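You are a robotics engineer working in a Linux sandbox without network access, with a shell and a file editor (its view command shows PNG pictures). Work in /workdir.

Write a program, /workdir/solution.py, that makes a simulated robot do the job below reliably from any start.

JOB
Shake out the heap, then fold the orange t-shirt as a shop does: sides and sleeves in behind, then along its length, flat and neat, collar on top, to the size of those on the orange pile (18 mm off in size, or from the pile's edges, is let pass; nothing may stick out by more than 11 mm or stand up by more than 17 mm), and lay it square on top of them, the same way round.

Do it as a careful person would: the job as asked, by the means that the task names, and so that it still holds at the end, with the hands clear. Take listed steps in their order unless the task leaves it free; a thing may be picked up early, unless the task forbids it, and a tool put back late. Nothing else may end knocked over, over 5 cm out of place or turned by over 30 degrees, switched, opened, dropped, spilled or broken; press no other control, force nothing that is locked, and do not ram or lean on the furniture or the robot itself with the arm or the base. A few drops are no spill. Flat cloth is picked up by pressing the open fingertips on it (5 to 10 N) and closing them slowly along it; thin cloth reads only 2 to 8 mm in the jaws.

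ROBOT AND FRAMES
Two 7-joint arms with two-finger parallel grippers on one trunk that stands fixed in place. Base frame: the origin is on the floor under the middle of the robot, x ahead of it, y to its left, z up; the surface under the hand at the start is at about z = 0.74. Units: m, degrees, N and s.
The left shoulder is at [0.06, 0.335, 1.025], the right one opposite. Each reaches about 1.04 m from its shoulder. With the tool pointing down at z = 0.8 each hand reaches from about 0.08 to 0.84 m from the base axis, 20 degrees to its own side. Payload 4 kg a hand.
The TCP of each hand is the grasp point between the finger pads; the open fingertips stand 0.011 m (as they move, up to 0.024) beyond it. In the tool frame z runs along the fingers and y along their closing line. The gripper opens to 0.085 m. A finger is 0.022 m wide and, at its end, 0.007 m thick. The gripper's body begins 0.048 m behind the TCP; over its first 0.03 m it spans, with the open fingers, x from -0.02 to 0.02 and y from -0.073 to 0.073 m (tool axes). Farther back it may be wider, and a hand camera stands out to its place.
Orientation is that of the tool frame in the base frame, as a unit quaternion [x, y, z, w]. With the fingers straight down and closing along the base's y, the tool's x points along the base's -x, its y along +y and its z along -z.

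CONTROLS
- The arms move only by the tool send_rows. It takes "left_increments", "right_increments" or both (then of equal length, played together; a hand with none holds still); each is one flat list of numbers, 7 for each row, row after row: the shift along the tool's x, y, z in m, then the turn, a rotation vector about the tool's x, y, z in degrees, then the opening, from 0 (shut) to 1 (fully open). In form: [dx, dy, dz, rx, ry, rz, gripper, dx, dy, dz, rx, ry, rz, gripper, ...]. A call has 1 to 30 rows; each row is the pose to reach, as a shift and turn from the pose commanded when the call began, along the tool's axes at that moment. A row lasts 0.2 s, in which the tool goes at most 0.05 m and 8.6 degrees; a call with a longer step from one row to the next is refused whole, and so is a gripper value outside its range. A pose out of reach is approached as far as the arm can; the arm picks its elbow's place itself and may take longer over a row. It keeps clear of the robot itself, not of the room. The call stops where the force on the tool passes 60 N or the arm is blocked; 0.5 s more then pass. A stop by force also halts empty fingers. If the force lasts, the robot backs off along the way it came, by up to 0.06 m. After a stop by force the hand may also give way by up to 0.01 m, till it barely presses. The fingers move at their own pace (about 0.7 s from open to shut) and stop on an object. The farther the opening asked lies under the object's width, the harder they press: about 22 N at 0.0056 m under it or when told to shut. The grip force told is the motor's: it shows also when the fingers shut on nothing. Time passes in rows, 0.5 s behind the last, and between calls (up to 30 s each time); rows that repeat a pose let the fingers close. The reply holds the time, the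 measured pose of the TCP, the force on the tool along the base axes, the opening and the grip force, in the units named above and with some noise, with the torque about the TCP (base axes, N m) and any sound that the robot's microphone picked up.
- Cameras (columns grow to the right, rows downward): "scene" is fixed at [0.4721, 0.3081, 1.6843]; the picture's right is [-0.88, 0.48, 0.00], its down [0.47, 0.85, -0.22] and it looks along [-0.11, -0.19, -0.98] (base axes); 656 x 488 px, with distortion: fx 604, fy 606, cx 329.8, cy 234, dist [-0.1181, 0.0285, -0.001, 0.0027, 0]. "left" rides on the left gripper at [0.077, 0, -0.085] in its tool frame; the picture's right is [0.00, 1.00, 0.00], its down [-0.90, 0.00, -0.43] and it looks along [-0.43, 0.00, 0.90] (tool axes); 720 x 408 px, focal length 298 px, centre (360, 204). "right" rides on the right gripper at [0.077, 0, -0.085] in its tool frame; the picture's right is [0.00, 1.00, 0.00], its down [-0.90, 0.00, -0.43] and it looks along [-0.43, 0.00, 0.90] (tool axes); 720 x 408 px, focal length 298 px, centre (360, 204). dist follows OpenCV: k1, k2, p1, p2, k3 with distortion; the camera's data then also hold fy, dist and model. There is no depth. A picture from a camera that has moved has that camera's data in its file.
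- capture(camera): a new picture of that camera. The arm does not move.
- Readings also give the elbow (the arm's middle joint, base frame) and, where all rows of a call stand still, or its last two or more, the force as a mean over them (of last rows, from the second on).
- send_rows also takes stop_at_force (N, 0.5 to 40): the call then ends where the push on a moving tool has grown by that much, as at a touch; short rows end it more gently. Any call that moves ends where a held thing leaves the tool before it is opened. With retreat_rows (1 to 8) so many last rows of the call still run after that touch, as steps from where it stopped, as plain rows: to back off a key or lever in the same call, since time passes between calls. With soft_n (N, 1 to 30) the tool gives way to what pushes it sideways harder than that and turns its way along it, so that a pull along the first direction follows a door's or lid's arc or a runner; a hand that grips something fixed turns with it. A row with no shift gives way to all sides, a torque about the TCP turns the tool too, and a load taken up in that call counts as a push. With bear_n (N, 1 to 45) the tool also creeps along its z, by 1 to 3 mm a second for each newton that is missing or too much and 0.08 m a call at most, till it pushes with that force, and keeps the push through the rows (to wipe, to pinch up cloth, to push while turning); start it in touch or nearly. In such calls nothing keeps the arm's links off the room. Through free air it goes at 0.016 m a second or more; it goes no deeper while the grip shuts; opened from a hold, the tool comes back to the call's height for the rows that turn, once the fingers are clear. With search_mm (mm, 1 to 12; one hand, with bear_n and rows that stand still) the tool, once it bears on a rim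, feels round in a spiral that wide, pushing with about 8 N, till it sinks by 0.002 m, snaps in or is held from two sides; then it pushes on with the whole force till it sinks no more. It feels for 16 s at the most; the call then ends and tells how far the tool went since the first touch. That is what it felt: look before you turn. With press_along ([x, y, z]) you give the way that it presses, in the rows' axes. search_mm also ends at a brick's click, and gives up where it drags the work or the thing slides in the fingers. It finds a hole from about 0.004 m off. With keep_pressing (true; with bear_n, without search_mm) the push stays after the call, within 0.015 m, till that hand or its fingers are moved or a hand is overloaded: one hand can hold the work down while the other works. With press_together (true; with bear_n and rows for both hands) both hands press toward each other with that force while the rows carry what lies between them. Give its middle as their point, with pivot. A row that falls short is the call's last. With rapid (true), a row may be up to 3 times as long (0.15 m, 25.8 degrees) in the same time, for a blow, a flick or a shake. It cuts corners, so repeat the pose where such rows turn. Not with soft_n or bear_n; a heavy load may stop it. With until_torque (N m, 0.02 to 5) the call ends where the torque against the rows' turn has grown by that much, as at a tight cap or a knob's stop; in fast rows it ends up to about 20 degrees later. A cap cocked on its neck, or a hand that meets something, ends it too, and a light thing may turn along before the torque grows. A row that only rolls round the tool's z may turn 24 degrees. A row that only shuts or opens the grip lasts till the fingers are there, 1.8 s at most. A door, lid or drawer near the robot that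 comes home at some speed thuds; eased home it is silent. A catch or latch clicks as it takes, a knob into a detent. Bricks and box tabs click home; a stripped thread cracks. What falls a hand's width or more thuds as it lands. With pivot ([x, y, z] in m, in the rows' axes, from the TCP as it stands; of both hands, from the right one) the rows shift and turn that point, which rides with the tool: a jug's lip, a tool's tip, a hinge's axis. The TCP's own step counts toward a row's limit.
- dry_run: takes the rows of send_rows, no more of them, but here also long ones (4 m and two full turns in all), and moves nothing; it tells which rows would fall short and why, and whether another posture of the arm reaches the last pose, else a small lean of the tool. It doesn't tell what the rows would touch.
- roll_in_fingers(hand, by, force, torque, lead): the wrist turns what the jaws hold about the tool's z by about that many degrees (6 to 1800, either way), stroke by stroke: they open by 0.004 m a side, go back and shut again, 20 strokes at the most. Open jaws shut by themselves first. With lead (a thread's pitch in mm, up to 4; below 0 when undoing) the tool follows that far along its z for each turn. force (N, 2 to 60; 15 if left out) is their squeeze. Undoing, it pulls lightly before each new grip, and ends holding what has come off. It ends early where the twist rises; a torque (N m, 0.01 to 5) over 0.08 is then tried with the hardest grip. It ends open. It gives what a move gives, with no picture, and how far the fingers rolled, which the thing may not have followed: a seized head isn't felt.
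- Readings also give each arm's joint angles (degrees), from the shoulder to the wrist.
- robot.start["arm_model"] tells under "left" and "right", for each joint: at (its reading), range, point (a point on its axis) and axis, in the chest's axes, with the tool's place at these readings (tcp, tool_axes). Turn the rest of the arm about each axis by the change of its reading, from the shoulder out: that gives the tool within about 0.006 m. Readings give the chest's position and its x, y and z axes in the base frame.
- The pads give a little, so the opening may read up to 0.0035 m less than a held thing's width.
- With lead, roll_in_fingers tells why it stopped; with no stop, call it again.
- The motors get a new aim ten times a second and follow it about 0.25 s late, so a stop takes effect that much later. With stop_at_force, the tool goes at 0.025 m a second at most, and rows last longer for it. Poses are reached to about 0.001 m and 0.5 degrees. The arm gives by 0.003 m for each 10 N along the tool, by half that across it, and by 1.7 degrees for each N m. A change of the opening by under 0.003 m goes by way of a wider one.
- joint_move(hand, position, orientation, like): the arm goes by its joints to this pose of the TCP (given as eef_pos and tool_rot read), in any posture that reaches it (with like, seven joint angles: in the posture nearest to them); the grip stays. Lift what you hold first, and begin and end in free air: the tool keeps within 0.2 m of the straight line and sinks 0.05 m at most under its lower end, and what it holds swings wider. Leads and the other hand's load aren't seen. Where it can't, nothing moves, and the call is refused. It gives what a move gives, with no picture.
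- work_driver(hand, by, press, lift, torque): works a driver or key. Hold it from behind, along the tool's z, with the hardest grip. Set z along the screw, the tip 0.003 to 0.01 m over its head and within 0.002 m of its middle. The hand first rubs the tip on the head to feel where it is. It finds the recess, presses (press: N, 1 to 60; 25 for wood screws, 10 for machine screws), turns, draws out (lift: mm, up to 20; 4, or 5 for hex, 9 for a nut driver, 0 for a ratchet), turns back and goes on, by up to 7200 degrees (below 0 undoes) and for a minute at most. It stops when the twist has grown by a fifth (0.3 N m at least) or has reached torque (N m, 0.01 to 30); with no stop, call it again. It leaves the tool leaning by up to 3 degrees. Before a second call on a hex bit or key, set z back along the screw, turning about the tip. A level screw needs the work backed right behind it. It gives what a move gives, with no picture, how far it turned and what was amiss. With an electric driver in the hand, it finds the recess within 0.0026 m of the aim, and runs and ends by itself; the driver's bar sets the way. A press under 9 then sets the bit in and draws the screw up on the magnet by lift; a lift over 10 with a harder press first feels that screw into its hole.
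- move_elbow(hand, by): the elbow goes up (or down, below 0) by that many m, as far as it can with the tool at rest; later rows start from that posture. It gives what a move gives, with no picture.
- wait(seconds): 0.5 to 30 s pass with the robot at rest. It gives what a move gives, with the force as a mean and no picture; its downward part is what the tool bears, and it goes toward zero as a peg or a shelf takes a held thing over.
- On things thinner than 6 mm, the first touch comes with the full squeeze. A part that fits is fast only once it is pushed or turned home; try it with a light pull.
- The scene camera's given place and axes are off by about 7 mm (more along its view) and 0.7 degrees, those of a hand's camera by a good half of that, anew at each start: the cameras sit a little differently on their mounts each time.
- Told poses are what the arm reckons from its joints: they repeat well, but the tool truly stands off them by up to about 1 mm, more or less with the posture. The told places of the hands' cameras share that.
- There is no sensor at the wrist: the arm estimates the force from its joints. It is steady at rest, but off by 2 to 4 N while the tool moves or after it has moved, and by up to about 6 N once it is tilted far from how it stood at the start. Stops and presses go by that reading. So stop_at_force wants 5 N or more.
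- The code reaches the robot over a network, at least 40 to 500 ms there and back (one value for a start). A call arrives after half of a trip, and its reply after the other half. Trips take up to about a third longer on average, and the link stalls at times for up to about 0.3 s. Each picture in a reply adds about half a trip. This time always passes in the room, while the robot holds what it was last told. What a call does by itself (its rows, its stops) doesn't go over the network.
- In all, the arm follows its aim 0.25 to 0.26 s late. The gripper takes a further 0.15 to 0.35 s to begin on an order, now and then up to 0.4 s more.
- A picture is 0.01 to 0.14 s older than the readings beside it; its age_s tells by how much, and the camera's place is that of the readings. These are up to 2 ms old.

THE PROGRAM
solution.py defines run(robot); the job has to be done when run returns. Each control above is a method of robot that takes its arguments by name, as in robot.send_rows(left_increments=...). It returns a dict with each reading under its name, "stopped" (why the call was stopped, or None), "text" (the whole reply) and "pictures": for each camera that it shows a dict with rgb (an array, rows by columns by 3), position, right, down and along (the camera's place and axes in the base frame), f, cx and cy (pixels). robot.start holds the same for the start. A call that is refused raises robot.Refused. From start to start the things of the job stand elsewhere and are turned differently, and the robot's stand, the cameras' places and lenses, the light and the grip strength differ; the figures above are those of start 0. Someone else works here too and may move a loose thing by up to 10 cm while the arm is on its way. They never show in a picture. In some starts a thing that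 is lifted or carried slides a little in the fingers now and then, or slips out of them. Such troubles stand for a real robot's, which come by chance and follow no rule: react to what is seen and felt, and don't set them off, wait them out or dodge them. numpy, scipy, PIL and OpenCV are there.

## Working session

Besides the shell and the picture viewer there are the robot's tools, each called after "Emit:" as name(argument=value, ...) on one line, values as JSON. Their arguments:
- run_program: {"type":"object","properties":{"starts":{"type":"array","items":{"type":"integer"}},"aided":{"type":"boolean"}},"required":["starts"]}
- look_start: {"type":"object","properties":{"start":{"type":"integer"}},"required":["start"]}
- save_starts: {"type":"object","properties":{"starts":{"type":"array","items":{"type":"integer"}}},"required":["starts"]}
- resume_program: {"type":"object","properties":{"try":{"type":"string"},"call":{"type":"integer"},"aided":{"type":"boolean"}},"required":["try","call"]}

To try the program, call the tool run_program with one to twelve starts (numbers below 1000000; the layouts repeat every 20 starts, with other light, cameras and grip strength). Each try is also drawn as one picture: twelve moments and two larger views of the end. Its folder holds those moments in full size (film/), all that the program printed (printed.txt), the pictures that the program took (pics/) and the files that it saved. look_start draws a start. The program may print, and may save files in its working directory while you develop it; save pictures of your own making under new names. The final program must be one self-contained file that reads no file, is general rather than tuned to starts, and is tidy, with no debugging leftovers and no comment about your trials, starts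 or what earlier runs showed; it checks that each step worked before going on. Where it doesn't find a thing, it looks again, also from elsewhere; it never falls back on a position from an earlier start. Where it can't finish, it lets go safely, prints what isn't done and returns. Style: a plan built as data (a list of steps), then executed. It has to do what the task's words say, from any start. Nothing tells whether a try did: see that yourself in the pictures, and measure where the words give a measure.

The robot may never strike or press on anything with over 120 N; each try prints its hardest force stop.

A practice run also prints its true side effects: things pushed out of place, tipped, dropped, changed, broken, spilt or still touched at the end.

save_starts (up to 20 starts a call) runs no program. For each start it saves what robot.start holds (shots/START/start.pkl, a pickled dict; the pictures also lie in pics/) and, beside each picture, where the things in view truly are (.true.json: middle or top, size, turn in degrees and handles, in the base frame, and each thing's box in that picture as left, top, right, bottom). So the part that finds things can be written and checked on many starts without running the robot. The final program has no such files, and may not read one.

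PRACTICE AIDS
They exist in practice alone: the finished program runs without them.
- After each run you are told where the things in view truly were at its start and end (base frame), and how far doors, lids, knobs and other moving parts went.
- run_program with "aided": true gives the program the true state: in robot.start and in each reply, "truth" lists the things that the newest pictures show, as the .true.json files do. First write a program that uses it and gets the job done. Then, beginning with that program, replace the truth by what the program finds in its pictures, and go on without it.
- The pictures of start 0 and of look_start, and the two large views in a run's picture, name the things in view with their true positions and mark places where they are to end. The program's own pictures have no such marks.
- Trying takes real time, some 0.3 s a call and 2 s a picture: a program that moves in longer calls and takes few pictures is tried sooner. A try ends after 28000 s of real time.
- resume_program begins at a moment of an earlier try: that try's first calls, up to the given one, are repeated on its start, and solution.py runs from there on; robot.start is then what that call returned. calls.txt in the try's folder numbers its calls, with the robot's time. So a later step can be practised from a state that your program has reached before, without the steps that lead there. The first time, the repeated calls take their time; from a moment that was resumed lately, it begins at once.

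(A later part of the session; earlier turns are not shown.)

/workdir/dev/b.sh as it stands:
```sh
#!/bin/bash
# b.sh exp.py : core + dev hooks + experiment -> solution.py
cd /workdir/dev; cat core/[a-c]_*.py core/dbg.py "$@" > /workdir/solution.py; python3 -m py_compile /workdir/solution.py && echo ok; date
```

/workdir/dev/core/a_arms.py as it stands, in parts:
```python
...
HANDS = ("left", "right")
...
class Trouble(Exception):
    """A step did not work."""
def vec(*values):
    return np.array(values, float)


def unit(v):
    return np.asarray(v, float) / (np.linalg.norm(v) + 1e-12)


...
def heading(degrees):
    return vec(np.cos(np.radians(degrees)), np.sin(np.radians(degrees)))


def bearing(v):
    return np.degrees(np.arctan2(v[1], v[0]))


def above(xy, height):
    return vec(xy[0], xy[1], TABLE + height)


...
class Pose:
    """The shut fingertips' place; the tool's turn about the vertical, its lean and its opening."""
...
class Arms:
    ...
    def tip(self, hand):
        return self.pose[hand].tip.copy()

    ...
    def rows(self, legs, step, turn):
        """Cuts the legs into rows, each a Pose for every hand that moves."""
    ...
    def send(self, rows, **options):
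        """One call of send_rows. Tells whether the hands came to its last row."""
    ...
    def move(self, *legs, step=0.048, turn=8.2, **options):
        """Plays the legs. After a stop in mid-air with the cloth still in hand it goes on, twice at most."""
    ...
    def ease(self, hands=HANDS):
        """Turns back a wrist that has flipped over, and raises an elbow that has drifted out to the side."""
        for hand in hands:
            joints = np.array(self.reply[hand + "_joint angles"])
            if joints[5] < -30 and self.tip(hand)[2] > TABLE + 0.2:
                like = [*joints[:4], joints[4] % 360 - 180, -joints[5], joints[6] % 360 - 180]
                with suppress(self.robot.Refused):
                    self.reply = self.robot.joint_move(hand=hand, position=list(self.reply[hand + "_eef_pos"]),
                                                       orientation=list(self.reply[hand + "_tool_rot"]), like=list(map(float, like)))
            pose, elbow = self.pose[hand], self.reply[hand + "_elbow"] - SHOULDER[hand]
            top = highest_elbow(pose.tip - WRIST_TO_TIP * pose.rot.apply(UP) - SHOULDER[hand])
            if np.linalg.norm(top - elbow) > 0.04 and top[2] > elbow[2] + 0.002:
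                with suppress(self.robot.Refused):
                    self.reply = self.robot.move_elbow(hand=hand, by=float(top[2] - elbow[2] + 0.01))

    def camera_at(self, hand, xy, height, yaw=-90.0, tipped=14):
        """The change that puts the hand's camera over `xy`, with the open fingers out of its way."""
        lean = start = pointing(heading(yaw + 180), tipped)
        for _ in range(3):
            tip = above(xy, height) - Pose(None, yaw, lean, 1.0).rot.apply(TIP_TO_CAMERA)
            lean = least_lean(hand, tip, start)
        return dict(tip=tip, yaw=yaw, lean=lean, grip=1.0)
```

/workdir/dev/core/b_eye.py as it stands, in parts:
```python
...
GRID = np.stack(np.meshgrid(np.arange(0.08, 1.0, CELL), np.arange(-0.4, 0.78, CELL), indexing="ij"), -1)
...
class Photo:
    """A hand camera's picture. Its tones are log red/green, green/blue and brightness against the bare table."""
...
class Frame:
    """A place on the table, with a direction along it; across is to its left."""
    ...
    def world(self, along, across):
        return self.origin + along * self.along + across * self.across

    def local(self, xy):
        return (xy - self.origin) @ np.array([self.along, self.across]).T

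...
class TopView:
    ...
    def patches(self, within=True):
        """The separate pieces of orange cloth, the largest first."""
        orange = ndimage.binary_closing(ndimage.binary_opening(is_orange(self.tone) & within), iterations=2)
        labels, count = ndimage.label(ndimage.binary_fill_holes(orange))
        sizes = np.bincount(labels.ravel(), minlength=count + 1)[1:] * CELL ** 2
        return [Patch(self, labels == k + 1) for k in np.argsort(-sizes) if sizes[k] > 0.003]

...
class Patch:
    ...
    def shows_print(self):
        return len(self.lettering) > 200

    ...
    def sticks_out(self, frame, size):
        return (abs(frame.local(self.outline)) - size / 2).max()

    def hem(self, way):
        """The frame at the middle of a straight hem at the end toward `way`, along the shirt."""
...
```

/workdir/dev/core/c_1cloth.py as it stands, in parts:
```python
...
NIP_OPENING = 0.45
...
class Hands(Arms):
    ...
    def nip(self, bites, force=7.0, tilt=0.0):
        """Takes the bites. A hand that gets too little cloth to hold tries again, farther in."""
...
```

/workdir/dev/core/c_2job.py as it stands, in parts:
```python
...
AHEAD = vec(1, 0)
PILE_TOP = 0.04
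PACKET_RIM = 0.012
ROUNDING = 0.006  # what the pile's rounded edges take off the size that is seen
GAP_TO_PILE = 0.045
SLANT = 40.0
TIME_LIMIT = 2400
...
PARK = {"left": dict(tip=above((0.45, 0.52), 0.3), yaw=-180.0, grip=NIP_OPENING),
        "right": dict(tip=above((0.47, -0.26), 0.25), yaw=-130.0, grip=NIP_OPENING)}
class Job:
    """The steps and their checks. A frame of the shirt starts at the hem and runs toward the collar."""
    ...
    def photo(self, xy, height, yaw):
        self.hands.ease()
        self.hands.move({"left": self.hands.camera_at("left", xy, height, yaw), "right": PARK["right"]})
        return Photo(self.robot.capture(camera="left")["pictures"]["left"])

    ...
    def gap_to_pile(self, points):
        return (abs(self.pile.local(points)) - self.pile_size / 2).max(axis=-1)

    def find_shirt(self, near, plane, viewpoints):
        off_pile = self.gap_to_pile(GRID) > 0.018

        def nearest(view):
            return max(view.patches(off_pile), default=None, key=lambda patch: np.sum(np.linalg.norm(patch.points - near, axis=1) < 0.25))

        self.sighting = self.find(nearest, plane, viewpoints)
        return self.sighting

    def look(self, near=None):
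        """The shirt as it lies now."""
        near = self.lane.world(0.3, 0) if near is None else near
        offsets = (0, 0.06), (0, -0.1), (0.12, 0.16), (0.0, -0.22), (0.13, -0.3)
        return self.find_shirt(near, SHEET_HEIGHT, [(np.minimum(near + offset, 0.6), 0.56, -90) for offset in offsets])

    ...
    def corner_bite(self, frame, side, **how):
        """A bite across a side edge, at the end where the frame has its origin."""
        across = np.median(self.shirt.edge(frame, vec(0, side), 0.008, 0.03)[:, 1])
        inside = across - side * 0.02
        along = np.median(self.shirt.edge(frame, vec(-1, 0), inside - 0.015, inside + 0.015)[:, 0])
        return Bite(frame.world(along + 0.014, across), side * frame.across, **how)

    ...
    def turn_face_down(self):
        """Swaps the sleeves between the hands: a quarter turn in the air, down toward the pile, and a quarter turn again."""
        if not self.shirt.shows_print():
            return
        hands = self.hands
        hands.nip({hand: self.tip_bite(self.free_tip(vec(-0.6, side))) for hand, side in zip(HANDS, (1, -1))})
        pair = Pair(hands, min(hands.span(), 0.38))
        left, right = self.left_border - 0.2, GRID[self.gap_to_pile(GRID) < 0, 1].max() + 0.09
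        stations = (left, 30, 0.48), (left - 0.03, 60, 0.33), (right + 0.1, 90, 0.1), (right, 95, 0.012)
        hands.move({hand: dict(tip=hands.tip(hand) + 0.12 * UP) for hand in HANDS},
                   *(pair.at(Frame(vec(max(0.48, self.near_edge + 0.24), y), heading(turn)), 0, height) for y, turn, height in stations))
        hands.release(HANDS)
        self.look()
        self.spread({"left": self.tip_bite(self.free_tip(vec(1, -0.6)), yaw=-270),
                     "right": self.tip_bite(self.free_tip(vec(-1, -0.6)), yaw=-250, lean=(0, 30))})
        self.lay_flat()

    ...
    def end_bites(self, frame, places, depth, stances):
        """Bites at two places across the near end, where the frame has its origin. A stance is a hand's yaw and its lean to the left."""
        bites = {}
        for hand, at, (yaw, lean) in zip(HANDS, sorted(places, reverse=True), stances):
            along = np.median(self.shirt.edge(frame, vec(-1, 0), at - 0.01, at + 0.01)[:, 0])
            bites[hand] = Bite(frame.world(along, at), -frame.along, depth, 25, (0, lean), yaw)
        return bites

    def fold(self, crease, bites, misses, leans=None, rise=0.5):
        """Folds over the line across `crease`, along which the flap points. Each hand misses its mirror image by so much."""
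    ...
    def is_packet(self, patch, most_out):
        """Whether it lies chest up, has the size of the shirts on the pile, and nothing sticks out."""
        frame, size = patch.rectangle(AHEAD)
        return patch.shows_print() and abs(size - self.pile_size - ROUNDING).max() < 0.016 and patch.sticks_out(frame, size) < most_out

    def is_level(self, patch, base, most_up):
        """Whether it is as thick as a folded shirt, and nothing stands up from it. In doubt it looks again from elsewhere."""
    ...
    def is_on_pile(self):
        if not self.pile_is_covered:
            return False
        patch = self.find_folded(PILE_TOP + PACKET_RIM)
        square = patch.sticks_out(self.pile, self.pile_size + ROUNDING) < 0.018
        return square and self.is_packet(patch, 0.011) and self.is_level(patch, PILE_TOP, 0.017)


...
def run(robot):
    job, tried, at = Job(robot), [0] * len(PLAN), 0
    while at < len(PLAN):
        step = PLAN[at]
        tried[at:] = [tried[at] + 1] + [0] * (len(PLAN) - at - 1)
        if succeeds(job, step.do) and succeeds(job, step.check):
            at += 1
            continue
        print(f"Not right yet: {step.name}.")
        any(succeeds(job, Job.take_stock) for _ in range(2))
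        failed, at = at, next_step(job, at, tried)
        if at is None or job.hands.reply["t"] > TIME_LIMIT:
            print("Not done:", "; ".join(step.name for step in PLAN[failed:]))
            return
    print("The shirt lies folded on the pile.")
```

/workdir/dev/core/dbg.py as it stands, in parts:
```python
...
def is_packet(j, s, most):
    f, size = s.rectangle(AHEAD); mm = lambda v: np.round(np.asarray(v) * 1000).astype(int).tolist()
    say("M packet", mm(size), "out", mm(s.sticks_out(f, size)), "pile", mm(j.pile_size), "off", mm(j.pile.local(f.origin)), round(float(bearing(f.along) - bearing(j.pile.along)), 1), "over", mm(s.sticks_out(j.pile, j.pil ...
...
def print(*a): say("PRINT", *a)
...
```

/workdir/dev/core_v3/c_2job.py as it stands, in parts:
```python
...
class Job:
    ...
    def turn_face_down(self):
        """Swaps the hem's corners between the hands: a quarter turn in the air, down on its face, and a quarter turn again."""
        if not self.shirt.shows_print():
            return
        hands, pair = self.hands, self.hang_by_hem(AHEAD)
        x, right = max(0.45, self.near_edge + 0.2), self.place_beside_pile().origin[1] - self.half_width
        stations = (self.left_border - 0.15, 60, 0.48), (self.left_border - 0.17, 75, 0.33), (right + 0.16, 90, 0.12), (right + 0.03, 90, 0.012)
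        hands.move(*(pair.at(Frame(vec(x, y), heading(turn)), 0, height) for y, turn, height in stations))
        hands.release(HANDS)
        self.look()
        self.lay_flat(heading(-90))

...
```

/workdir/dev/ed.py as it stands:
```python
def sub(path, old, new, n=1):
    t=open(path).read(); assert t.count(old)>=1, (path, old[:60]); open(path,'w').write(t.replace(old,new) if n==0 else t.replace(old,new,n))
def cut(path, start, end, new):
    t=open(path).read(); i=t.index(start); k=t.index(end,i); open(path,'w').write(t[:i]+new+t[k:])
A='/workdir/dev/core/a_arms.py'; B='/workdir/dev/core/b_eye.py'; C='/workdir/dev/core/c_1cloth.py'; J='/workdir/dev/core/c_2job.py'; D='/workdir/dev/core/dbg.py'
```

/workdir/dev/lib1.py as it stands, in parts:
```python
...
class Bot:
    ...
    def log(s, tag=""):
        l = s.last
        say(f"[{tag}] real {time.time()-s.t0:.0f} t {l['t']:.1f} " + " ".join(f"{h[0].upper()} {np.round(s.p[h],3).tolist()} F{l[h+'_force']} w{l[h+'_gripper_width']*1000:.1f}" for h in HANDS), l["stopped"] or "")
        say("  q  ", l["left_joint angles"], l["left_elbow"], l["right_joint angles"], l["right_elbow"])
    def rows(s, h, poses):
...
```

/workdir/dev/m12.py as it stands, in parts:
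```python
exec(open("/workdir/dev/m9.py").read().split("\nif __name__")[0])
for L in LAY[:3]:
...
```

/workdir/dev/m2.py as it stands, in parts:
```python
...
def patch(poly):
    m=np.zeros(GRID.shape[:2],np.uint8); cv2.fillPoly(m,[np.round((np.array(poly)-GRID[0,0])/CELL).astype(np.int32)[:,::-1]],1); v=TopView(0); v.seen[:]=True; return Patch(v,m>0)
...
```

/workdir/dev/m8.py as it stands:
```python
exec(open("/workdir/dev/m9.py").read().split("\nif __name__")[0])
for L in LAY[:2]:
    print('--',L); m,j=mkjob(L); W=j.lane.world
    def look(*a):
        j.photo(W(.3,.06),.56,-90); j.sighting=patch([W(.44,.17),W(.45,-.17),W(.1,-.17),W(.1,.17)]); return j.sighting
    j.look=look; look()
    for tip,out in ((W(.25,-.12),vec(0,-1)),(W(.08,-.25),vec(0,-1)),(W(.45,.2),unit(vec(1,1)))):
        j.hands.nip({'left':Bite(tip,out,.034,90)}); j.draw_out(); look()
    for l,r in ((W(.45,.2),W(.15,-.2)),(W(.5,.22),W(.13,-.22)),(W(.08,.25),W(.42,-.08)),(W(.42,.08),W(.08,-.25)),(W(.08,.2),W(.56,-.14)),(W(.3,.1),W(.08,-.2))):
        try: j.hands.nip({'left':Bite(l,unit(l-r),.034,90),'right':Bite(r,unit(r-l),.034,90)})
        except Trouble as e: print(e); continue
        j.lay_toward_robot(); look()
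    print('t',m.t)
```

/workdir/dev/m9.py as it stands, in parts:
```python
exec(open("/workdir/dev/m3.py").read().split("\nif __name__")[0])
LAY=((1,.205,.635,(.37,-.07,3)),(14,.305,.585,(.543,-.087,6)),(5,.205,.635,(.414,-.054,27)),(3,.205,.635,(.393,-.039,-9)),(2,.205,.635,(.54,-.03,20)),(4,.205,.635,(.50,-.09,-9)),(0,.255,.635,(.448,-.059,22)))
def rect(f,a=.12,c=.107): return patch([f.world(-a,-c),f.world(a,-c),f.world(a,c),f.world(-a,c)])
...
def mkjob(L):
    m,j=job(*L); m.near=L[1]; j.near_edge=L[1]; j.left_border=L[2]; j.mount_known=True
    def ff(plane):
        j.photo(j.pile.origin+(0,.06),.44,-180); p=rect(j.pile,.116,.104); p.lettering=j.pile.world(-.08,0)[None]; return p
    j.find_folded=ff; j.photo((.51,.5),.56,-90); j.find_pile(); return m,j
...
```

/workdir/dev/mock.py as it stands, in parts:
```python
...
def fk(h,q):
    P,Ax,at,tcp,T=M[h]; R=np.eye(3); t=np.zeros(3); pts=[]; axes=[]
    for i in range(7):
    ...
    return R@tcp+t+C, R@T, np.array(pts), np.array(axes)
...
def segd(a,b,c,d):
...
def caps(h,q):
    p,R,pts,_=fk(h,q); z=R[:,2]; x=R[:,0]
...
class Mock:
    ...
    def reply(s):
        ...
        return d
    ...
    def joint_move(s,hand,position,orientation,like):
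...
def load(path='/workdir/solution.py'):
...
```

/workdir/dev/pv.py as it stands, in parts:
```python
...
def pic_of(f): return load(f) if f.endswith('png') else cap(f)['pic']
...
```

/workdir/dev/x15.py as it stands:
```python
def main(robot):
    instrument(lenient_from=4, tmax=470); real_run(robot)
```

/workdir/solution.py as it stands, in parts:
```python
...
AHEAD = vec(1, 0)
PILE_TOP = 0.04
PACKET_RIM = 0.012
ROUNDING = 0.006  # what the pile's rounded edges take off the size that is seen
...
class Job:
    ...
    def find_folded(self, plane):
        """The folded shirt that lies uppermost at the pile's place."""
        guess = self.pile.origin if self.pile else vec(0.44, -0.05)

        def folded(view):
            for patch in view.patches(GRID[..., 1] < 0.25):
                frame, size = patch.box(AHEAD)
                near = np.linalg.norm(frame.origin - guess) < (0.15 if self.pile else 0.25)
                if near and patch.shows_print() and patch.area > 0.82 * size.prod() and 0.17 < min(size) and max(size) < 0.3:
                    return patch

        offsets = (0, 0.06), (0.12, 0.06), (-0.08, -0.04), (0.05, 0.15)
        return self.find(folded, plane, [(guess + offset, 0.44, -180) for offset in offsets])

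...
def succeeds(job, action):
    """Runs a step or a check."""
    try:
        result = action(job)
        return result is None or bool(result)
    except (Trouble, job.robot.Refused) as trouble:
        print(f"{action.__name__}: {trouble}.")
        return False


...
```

View /workdir/tmp/a.jpg

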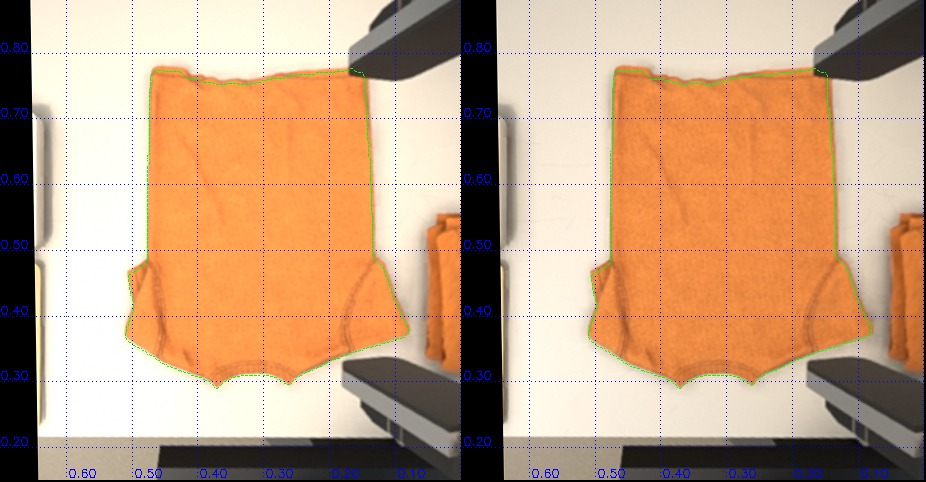

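```bash
cd /workdir/dev; sh b.sh x15.py; cat > m13.py <<'E'
exec(open("/workdir/dev/m9.py").read().split("\nif __name__")[0])
import mock as mk, builtins
def margin(m):
    cl,cr=mk.caps('left',m.q['left']),mk.caps('right',m.q['right'])
    return min(mk.segd(a[1],a[2],b[1],b[2])-a[3]-b[3] for a in cl for b in cr)
for park in ((0.47,-0.26,.25,-130),(0.45,-0.29,.2,-130),(0.42,-0.3,.18,-130),(0.42,-0.3,.18,-160),(0.40,-0.32,.16,-180)):
    g['PARK']['right']=dict(tip=above(park[:2],park[2]),yaw=float(park[3]),grip=NIP_OPENING); out=[]
    for y in (-0.08,-0.13):
      for h,yaw in ((.43,-180),(.56,-90)):
        row=[]
        for x in (.3,.4,.5,.6,.75):
            m,j=mkjob(LAY[0]); m.quiet=True
            try: j.photo((x,y),h,yaw); row.append(int(margin(m)*1000))
            except Trouble: row.append(None)
        out.append((y,yaw,row))
    builtins.print(park,'elbow',m.reply()['right_elbow'],'minY',mk.fk('right',m.q['right'])[2][3:,1].min().round(3),out)
E
python3 m13.py | grep -v ^call; python3 - <<'E'
import pickle,glob,json
for s in (0,1,14):
    t=json.load(open(glob.glob(f'/workdir/shots/{s}/pics/*scene*.true.json')[0])); t=t if isinstance(t,list) else t.get('things',t)
    print(s,[(x['name'],x.get('centre'),x.get('size')) for x in t if x.get('centre') and x['centre'][1]<-0.15])
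E
```

```text
ok
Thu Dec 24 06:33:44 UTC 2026
(0.47, -0.26, 0.25, -130) elbow [0.176, -0.292, 1.428] minY -0.292 [(-0.08, -180, [122, 111, 82, 55, 125]), (-0.08, -90, [48, 27, 23, 69, None]), (-0.13, -180, [72, 62, 33, 6, 86]), (-0.13, -90, [8, -22, -22, 35, None])]
(0.45, -0.29, 0.2, -130) elbow [0.177, -0.299, 1.428] minY -0.299 [(-0.08, -180, [128, 126, 107, 99, 172]), (-0.08, -90, [59, 50, 64, 116, None]), (-0.13, -180, [79, 76, 62, 51, 135]), (-0.13, -90, [13, -6, 25, 85, None])]
(0.42, -0.3, 0.18, -130) elbow [0.163, -0.301, 1.432] minY -0.301 [(-0.08, -180, [131, 130, 112, 121, 205]), (-0.08, -90, [61, 60, 90, 148, None]), (-0.13, -180, [82, 80, 65, 77, 169]), (-0.13, -90, [13, 2, 55, 120, None])]
(0.42, -0.3, 0.18, -160) elbow [0.163, -0.301, 1.432] minY -0.301 [(-0.08, -180, [131, 130, 130, 140, 211]), (-0.08, -90, [61, 60, 90, 148, None]), (-0.13, -180, [82, 80, 80, 92, 170]), (-0.13, -90, [13, 2, 55, 120, None])]
(0.4, -0.32, 0.16, -180) elbow [0.159, -0.305, 1.433] minY -0.32 [(-0.08, -180, [135, 141, 149, 171, 241]), (-0.08, -90, [72, 83, 122, 182, None]), (-0.13, -180, [85, 92, 100, 127, 200]), (-0.13, -90, [24, 28, 90, 154, None])]
0 []
1 []
14 []
```

View /workdir/runs/054_start66/film.png

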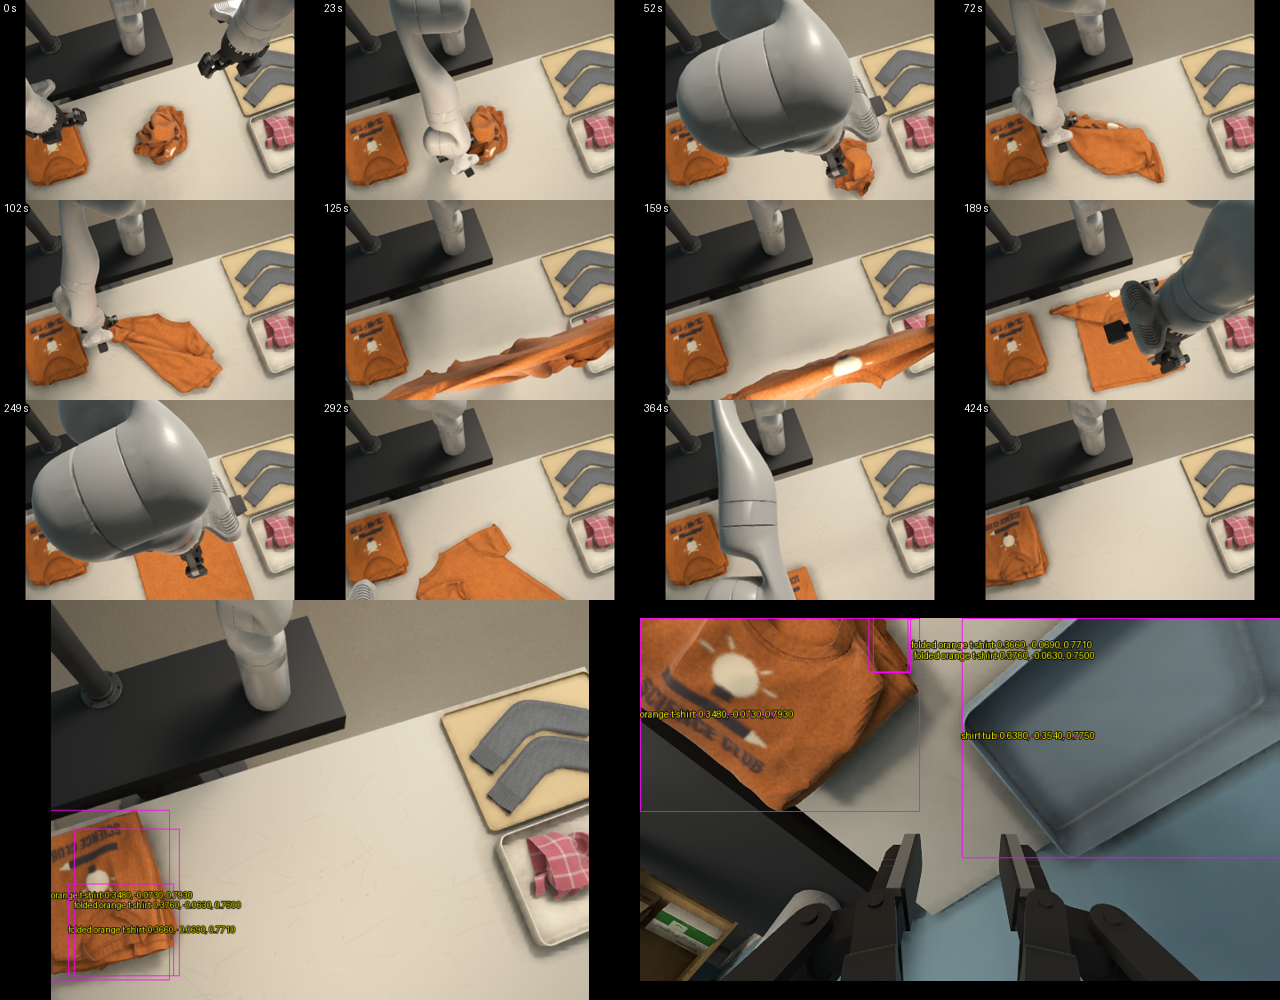

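```bash
cd /workdir/dev; cp -r core core_v4; python3 - <<'E'
from ed import *
sub(J,'''        self.hands.ease()
        self.hands.move({"left": self.hands.camera_at("left", xy, height, yaw), "right": PARK["right"]})
''','''        """A picture from over `xy`, or from as near as the trunk and the parked right hand allow."""
        xy = np.maximum(xy, (0.28, -0.08 if yaw == -180 else -0.03))
        self.hands.ease()
        self.hands.move({"left": self.hands.camera_at("left", xy, height, yaw), "right": PARK["right"]})
''')
sub(J,'''        off_pile = self.gap_to_pile(GRID) > 0.018
''','''        """The cloth nearest to `near`. The side of the pile that faces away from the lane is hidden by the pile itself."""
        along, across = np.moveaxis(self.pile.local(GRID), -1, 0)
        off_pile = (self.gap_to_pile(GRID) > 0.018) & ((across > 0) | (along > self.pile_size[0] / 2 + 0.018))
''')
sub(B,"if sizes[k] > 0.003]","if sizes[k] > 0.008]")
sub(J,"GAP_TO_PILE = 0.045\n","""MOST_OFF, MOST_OUT, MOST_UP = vec(0.018, 0.011, 0.017) - 0.0015  # the job's limits, less what the camera may err
GAP_TO_PILE = 0.045
""")
sub(J,"ROUNDING).max() < 0.016 and","ROUNDING).max() < MOST_OFF and")
sub(J,"self.pile_size + ROUNDING) < 0.018","self.pile_size + ROUNDING) < MOST_OFF")
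sub(J,"self.is_packet(patch, 0.011) and self.is_level(patch, PILE_TOP, 0.017)","self.is_packet(patch, MOST_OUT) and self.is_level(patch, PILE_TOP, MOST_UP)")
sub(J,'''        if at is None or job.hands.reply["t"] > TIME_LIMIT:''','''        if at is None or at <= failed and job.hands.reply["t"] > TIME_LIMIT:''')
E
sh b.sh x15.py; cat > /tmp/t.py <<'E'
exec(open('/workdir/dev/pv.py').read())
import re
for s,ks in ((62,range(41,46)),(74,range(42,46)),(67,None)):
    t=open(f'/workdir/runs/054_start{s}/log.txt').read(); d=eval(re.findall(r"STATE (.*)",t)[1])
    if ks is None: ks=[int(k) for k in re.findall(r'cap (\d+) left take_stock/look/',t)][:5]
    pics=iter([pic_of(glob.glob(f'/workdir/runs/054_start{s}/cap_{k:03d}*')[0]) for k in ks])
    j=Job.__new__(Job); j.pile=Frame(vec(*d['pile']),vec(*d['pa'])); j.pile_size=vec(*d['ps']); j.mount=vec(*d['mount']); j.lane=Frame(vec(*d['lane']),AHEAD)
    def ph(*a):
        p=next(pics,None)
        if p is None: raise Trouble('no more')
        return Photo(p)
    j.photo=ph
    try: p=j.look(); print(s,p.area,p.points.mean(0))
    except Trouble as e: print(s,e)
E
python3 /tmp/t.py; python3 smoke.py 054_start66 | tail -4
```

```text
ok
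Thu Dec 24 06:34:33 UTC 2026
62 the cloth is not in sight
74 the cloth is not in sight
67 the cloth is not in sight
M heights [10, 22, 28, 32, 33] sure 0.7
CHECK is_on_pile True 
PRINT The shirt lies folded on the pile.
```

```bash
cd /workdir/dev; python3 - <<'E'
from ed import *
sub(J,"guess = self.pile.origin if self.pile else vec(0.44, -0.05)","guess = self.pile.origin if self.pile else SEARCH_FROM")
sub(J,"PILE_TOP = 0.04\n","SEARCH_FROM = vec(0.44, -0.05)\nPILE_TOP = 0.04\n")
sub(J,"except (Trouble, job.robot.Refused) as trouble:","except (Trouble, job.robot.Refused, ValueError) as trouble:")
E
cat > final.sh <<'E'
#!/bin/bash
cd /workdir/dev; cat core/[a-c]_*.py > /workdir/solution.py; python3 -m py_compile /workdir/solution.py && echo ok; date
E
sh final.sh; python3 - <<'E'
import ast,re,collections
t=open('/workdir/solution.py').read(); tree=ast.parse(t)
names=[n.name for n in ast.walk(tree) if isinstance(n,(ast.FunctionDef,ast.ClassDef))]+[x.id for n in tree.body if isinstance(n,ast.Assign) for tg in n.targets for x in ast.walk(tg) if isinstance(x,ast.Name)]+[a.asname or a.name for n in tree.body if isinstance(n,(ast.Import,ast.ImportFrom)) for a in n.names]
print('unused',[n for n in set(names) if len(re.findall(r'\b'+n+r'\b',t))<2])
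for f in ast.walk(tree):
    if isinstance(f,ast.FunctionDef):
        used={x.id for x in ast.walk(f) if isinstance(x,ast.Name) and isinstance(x.ctx,ast.Load)}
        st={x.id for x in ast.walk(f) if isinstance(x,ast.Name) and isinstance(x.ctx,ast.Store)}|{a.arg for a in f.args.args}
        u=st-used-{'_','self'}
        if u: print(f.name,u)
print(len(t.splitlines()), 'long', [(i+1,len(l)) for i,l in enumerate(t.splitlines()) if len(l)>135])
E
ls ../runs/054_start66/pics | head -8; ls ../runs/054_start66/pics | wc -l; head -5 ../runs/054_start66/calls.txt | cut -c1-200; cat ../runs/054_start66/pics/$(ls ../runs/054_start66/pics | grep json | sed -n 8p) | head -c 600; grep -n "def load" -A8 vis.py
```

```text
ok
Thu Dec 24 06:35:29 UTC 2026
unused ['run']
1200 long [(502, 164), (735, 138), (897, 137), (930, 137), (1017, 137), (1039, 150), (1067, 136), (1117, 138)]
000_left.json
000_left.png
000_right.json
000_right.png
000_scene.json
000_scene.png
002_left.json
002_left.png
86
1 4.0 s send_rows
2 4.0 s capture
3 5.0 s move_elbow
4 8.1 s send_rows
5 8.1 s capture
{"position": [0.5103, 0.3934, 1.2998], "right": [0.9995, 0.0012, 0.0306], "down": [-0.0049, -0.9801, 0.1986], "along": [0.0303, -0.1986, -0.9796], "f": 298.3, "cx": 360.0, "cy": 204.0, "age_s": 0.129}
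```

```bash
cd /workdir/dev; awk 'length>130{print NR": "$0}' ../solution.py
```

```text
224:                                                        orientation=list(self.reply[hand + "_tool_rot"]), like=list(map(float, like)))
411:             frame = Frame(frame.world(*offsets.mean(axis=1)), unit(frame.along + (slopes[1].sum() - slopes[0, 0]) / 3 * frame.across))
502:             choices[np.linalg.norm(np.degrees(angle) * unit(axis[:2]) - wish) + abs(turn) * (0.25 + 25 / play)] = Pose(spot + corner, yaw + turn, lean, NIP_OPENING)
620:         self.send(self.rows([{"left": dict(tip=self.tip("left") + apart), "right": dict(tip=self.tip("right") - apart)}], 0.006, 8),
735:             return max(view.patches(off_pile), default=None, key=lambda patch: np.sum(np.linalg.norm(patch.points - near, axis=1) < 0.25))
748:         return self.find_shirt(near, PACKET_RIM, [(near + offset, 0.42, -180) for offset in ((0, 0), (-0.08, 0.06), (0.03, -0.08))])
874:         hands.nip({hand: self.corner_bite(hem, side, play=10, yaw=bearing(-hem.along) - 180) for hand, side in zip(HANDS, (-1, 1))},
897:                    *(pair.at(Frame(vec(max(0.48, self.near_edge + 0.24), y), heading(turn)), 0, height) for y, turn, height in stations))
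930:         """Bites at two places across the near end, where the frame has its origin. A stance is a hand's yaw and its lean to the left."""
1017:         self.fold(Frame(frame.world(length / 2, 0), frame.along), bites, {"left": (-0.004, -0.002), "right": (-0.004, 0.002)}, rise=0.33)
1039:         hands.nip(self.end_bites(Frame(packet.world(-size[0] / 2, 0), packet.along), (0.075, -0.075), 0.03, ((-90, -27), (-90, 15))), force=9, tilt=8)
1067:             path = (max(along, -0.03), across, 0.2 if along > 0.3 else 0.52), (0.3, -0.08, 0.52), (0.4, -0.08, 0.35), (0.2, -0.08, 0.03)
1117:         return patch.shows_print() and abs(size - self.pile_size - ROUNDING).max() < MOST_OFF and patch.sticks_out(frame, size) < most_out
```

```bash
cd /workdir/dev; python3 - <<'E'
from ed import *
sub(A,'''                like = [*joints[:4], joints[4] % 360 - 180, -joints[5], joints[6] % 360 - 180]
                with suppress(self.robot.Refused):
                    self.reply = self.robot.joint_move(hand=hand, position=list(self.reply[hand + "_eef_pos"]),
                                                       orientation=list(self.reply[hand + "_tool_rot"]), like=list(map(float, like)))
''','''                like = vec(*joints[:4], joints[4] % 360 - 180, -joints[5], joints[6] % 360 - 180).tolist()
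                with suppress(self.robot.Refused):
                    self.reply = self.robot.joint_move(hand=hand, position=list(self.reply[hand + "_eef_pos"]),
                                                       orientation=list(self.reply[hand + "_tool_rot"]), like=like)
''')
sub(B,'''            frame = Frame(frame.world(*offsets.mean(axis=1)), unit(frame.along + (slopes[1].sum() - slopes[0, 0]) / 3 * frame.across))
''','''            turn = (slopes[1].sum() - slopes[0, 0]) / 3
            frame = Frame(frame.world(*offsets.mean(axis=1)), unit(frame.along + turn * frame.across))
''')
sub(C,'''            choices[np.linalg.norm(np.degrees(angle) * unit(axis[:2]) - wish) + abs(turn) * (0.25 + 25 / play)] = Pose(spot + corner, yaw + turn, lean, NIP_OPENING)
''','''            cost = np.linalg.norm(np.degrees(angle) * unit(axis[:2]) - wish) + abs(turn) * (0.25 + 25 / play)
            choices[cost] = Pose(spot + corner, yaw + turn, lean, NIP_OPENING)
''')
sub(C,'''        self.send(self.rows([{"left": dict(tip=self.tip("left") + apart), "right": dict(tip=self.tip("right") - apart)}], 0.006, 8),
                  stop_at_force=6)
''','''        leg = {"left": dict(tip=self.tip("left") + apart), "right": dict(tip=self.tip("right") - apart)}
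        self.send(self.rows([leg], 0.006, 8), stop_at_force=6)
''')
sub(J,'''            return max(view.patches(off_pile), default=None, key=lambda patch: np.sum(np.linalg.norm(patch.points - near, axis=1) < 0.25))
''','''            return max(view.patches(off_pile), default=None,
                       key=lambda patch: np.sum(np.linalg.norm(patch.points - near, axis=1) < 0.25))
''')
sub(J,'''        return self.find_shirt(near, PACKET_RIM, [(near + offset, 0.42, -180) for offset in ((0, 0), (-0.08, 0.06), (0.03, -0.08))])
''','''        offsets = (0, 0), (-0.08, 0.06), (0.03, -0.08)
        return self.find_shirt(near, PACKET_RIM, [(near + offset, 0.42, -180) for offset in offsets])
''')
sub(J,'''        hands.nip({hand: self.corner_bite(hem, side, play=10, yaw=bearing(-hem.along) - 180) for hand, side in zip(HANDS, (-1, 1))},
                  force=10, tilt=8)
''','''        bites = {hand: self.corner_bite(hem, side, play=10, yaw=bearing(-hem.along) - 180) for hand, side in zip(HANDS, (-1, 1))}
        hands.nip(bites, force=10, tilt=8)
''')
sub(J,'''        left, right = self.left_border - 0.2, GRID[self.gap_to_pile(GRID) < 0, 1].max() + 0.09
''','''        x, left, right = max(0.48, self.near_edge + 0.24), self.left_border - 0.2, GRID[self.gap_to_pile(GRID) < 0, 1].max() + 0.09
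''')
sub(J,'''        x, left, right = max(0.48, self.near_edge + 0.24), self.left_border - 0.2, GRID[self.gap_to_pile(GRID) < 0, 1].max() + 0.09
''','''        x = max(0.48, self.near_edge + 0.24)
        left, right = self.left_border - 0.2, GRID[self.gap_to_pile(GRID) < 0, 1].max() + 0.09
''')
sub(J,"Frame(vec(max(0.48, self.near_edge + 0.24), y), heading(turn))","Frame(vec(x, y), heading(turn))")
sub(J,'''"""Bites at two places across the near end, where the frame has its origin. A stance is a hand's yaw and its lean to the left."""''','''"""Bites at two places across the end where the frame has its origin. A stance is a yaw and a lean to the left."""''')
sub(J,'''        self.fold(Frame(frame.world(length / 2, 0), frame.along), bites, {"left": (-0.004, -0.002), "right": (-0.004, 0.002)}, rise=0.33)
''','''        misses = {"left": (-0.004, -0.002), "right": (-0.004, 0.002)}
        self.fold(Frame(frame.world(length / 2, 0), frame.along), bites, misses, rise=0.33)
''')
sub(J,'''        hands.nip(self.end_bites(Frame(packet.world(-size[0] / 2, 0), packet.along), (0.075, -0.075), 0.03, ((-90, -27), (-90, 15))), force=9, tilt=8)
''','''        fold = Frame(packet.world(-size[0] / 2, 0), packet.along)
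        hands.nip(self.end_bites(fold, (0.075, -0.075), 0.03, ((-90, -27), (-90, 15))), force=9, tilt=8)
''')
sub(J,'''            path = (max(along, -0.03), across, 0.2 if along > 0.3 else 0.52), (0.3, -0.08, 0.52), (0.4, -0.08, 0.35), (0.2, -0.08, 0.03)
''','''            path = [(max(along, -0.03), across, 0.2 if along > 0.3 else 0.52),
                    (0.3, -0.08, 0.52), (0.4, -0.08, 0.35), (0.2, -0.08, 0.03)]
''')
sub(J,'''        return patch.shows_print() and abs(size - self.pile_size - ROUNDING).max() < MOST_OFF and patch.sticks_out(frame, size) < most_out
''','''        off = abs(size - self.pile_size - ROUNDING).max()
        return patch.shows_print() and off < MOST_OFF and patch.sticks_out(frame, size) < most_out
''')
E
sh b.sh x15.py; for k in 0 1 2 3 4 5 6; do python3 m9.py $k > /tmp/m9_$k.txt 2>&1 & done; wait; cat /tmp/m9_?.txt | grep -v "shelf': (0.0[2-9]\|j2\|j3" | cut -c1-170; python3 m8.py 2>&1 | cut -c1-170 | tail -20
```

```text
ok
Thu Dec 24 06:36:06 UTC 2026
-- (1, 0.205, 0.635, (0.37, -0.07, 3)) tr 0.289 aslant [0.87  0.402] 40 straight [0.78 0.19]
call 68 come_down/pinch/nip {'arms': (0.037, 'wrist', 'wrist')}
call 86 photo/is_on_pile {'left j5': (-161.196,)}
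281.79999999999984
-- (14, 0.305, 0.585, (0.543, -0.087, 6)) tr 0.269 aslant [0.87  0.402] 34 straight [0.835 0.178]
call 11 photo/look/lay_flat {'right wall': (-0.395,)}
call 56 come_down/pinch/nip {'arms': (0.028, 'upper', 'fore')}
277.7999999999999
-- (5, 0.205, 0.635, (0.414, -0.054, 27)) tr 0.335 aslant [0.87  0.402] 40 straight [0.78 0.25]
call 11 photo/look/lay_flat {'right wall': (-0.391,)}
call 33 lay_flat/turn_face_down {'arms': (0.036, 'upper', 'wrist')}
call 55 come_down/pinch/nip {'arms': (0.04, 'upper', 'fore')}
call 85 photo/is_on_pile {'left j7': (-177.903,)}
288.39999999999986
-- (3, 0.205, 0.635, (0.393, -0.039, -9)) tr 0.335 aslant [0.87  0.402] 40 straight [0.78  0.228]
call 11 photo/look/lay_flat {'right wall': (-0.39,)}
call 56 come_down/pinch/nip {'arms': (0.039, 'upper', 'fore')}
285.2999999999999
-- (2, 0.205, 0.635, (0.54, -0.03, 20)) tr 0.333 aslant [0.87 0.44] 31 straight [0.78  0.266]
call 11 photo/look/lay_flat {'right wall': (-0.388,)}
call 55 come_down/pinch/nip {'arms': (0.007, 'upper', 'fore')}
call 59 photo/look/fold_left {'shelf': (0.016, 'fore', 'l', (0.7, 0.35, 1.08))}
288.7999999999999
-- (4, 0.205, 0.635, (0.5, -0.09, -9)) tr 0.283 aslant [0.87  0.414] 40 straight [0.78  0.182]
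call 56 come_down/pinch/nip {'arms': (0.04, 'upper', 'fore')}
call 68 come_down/pinch/nip {'arms': (0.039, 'wrist', 'wrist')}
283.19999999999993
-- (0, 0.255, 0.635, (0.448, -0.059, 22)) tr 0.327 aslant [0.87  0.402] 40 straight [0.785 0.238]
call 11 photo/look/lay_flat {'right wall': (-0.388,)}
287.5999999999999
-- (1, 0.205, 0.635, (0.37, -0.07, 3))
call 6 draw_out {'left j2': (-2.785,)}
call 31 lay_toward_robot {'shelf': (0.021, 'cam', 'l', (0.65, 0.6, 1.23))}
call 40 lay_toward_robot {'shelf': (0.022, 'cam', 'l', (0.65, 0.61, 1.23))}
call 49 lay_toward_robot {'shelf': (0.021, 'cam', 'l', (0.65, 0.59, 1.23))}
call 58 lay_toward_robot {'shelf': (0.021, 'cam', 'l', (0.65, 0.59, 1.23))}
call 67 lay_toward_robot {'shelf': (0.022, 'cam', 'l', (0.65, 0.61, 1.23))}
call 76 lay_toward_robot {'shelf': (0.02, 'cam', 'l', (0.65, 0.54, 1.23))}
t 244.20000000000005
-- (14, 0.305, 0.585, (0.543, -0.087, 6))
call 31 lay_toward_robot {'shelf': (0.026, 'cam', 'l', (0.78, 0.56, 1.22))}
call 40 lay_toward_robot {'shelf': (0.028, 'cam', 'l', (0.78, 0.56, 1.22))}
call 49 lay_toward_robot {'shelf': (0.026, 'cam', 'l', (0.78, 0.56, 1.22))}
call 58 lay_toward_robot {'shelf': (0.026, 'cam', 'l', (0.78, 0.56, 1.22))}
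call 67 lay_toward_robot {'shelf': (0.026, 'cam', 'l', (0.78, 0.56, 1.22))}
call 76 lay_toward_robot {'shelf': (0.026, 'cam', 'l', (0.78, 0.51, 1.22))}
t 242.60000000000002
```

```bash
cd /workdir/dev; sh final.sh; python3 smoke.py 054_start66; python3 smoke.py 054_start73 | tail -5;  python3 smoke.py 054_start62 | tail -5
```

```text
ok
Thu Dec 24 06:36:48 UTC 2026
The shirt lies folded on the pile.
Not right yet: slide the shirt alongside the pile.
slide_left: the right hand cannot touch the table at [0.43 0.55].
Not right yet: smooth out the right sleeve.
shake_out: the cloth is not in sight.
Not right yet: shake out the heap.
shake_out: the cloth is not in sight.
Not right yet: shake out the heap.
Not right yet: lay the shirt flat.
Not right yet: smooth out the right sleeve.
Not right yet: shake out the heap.
```

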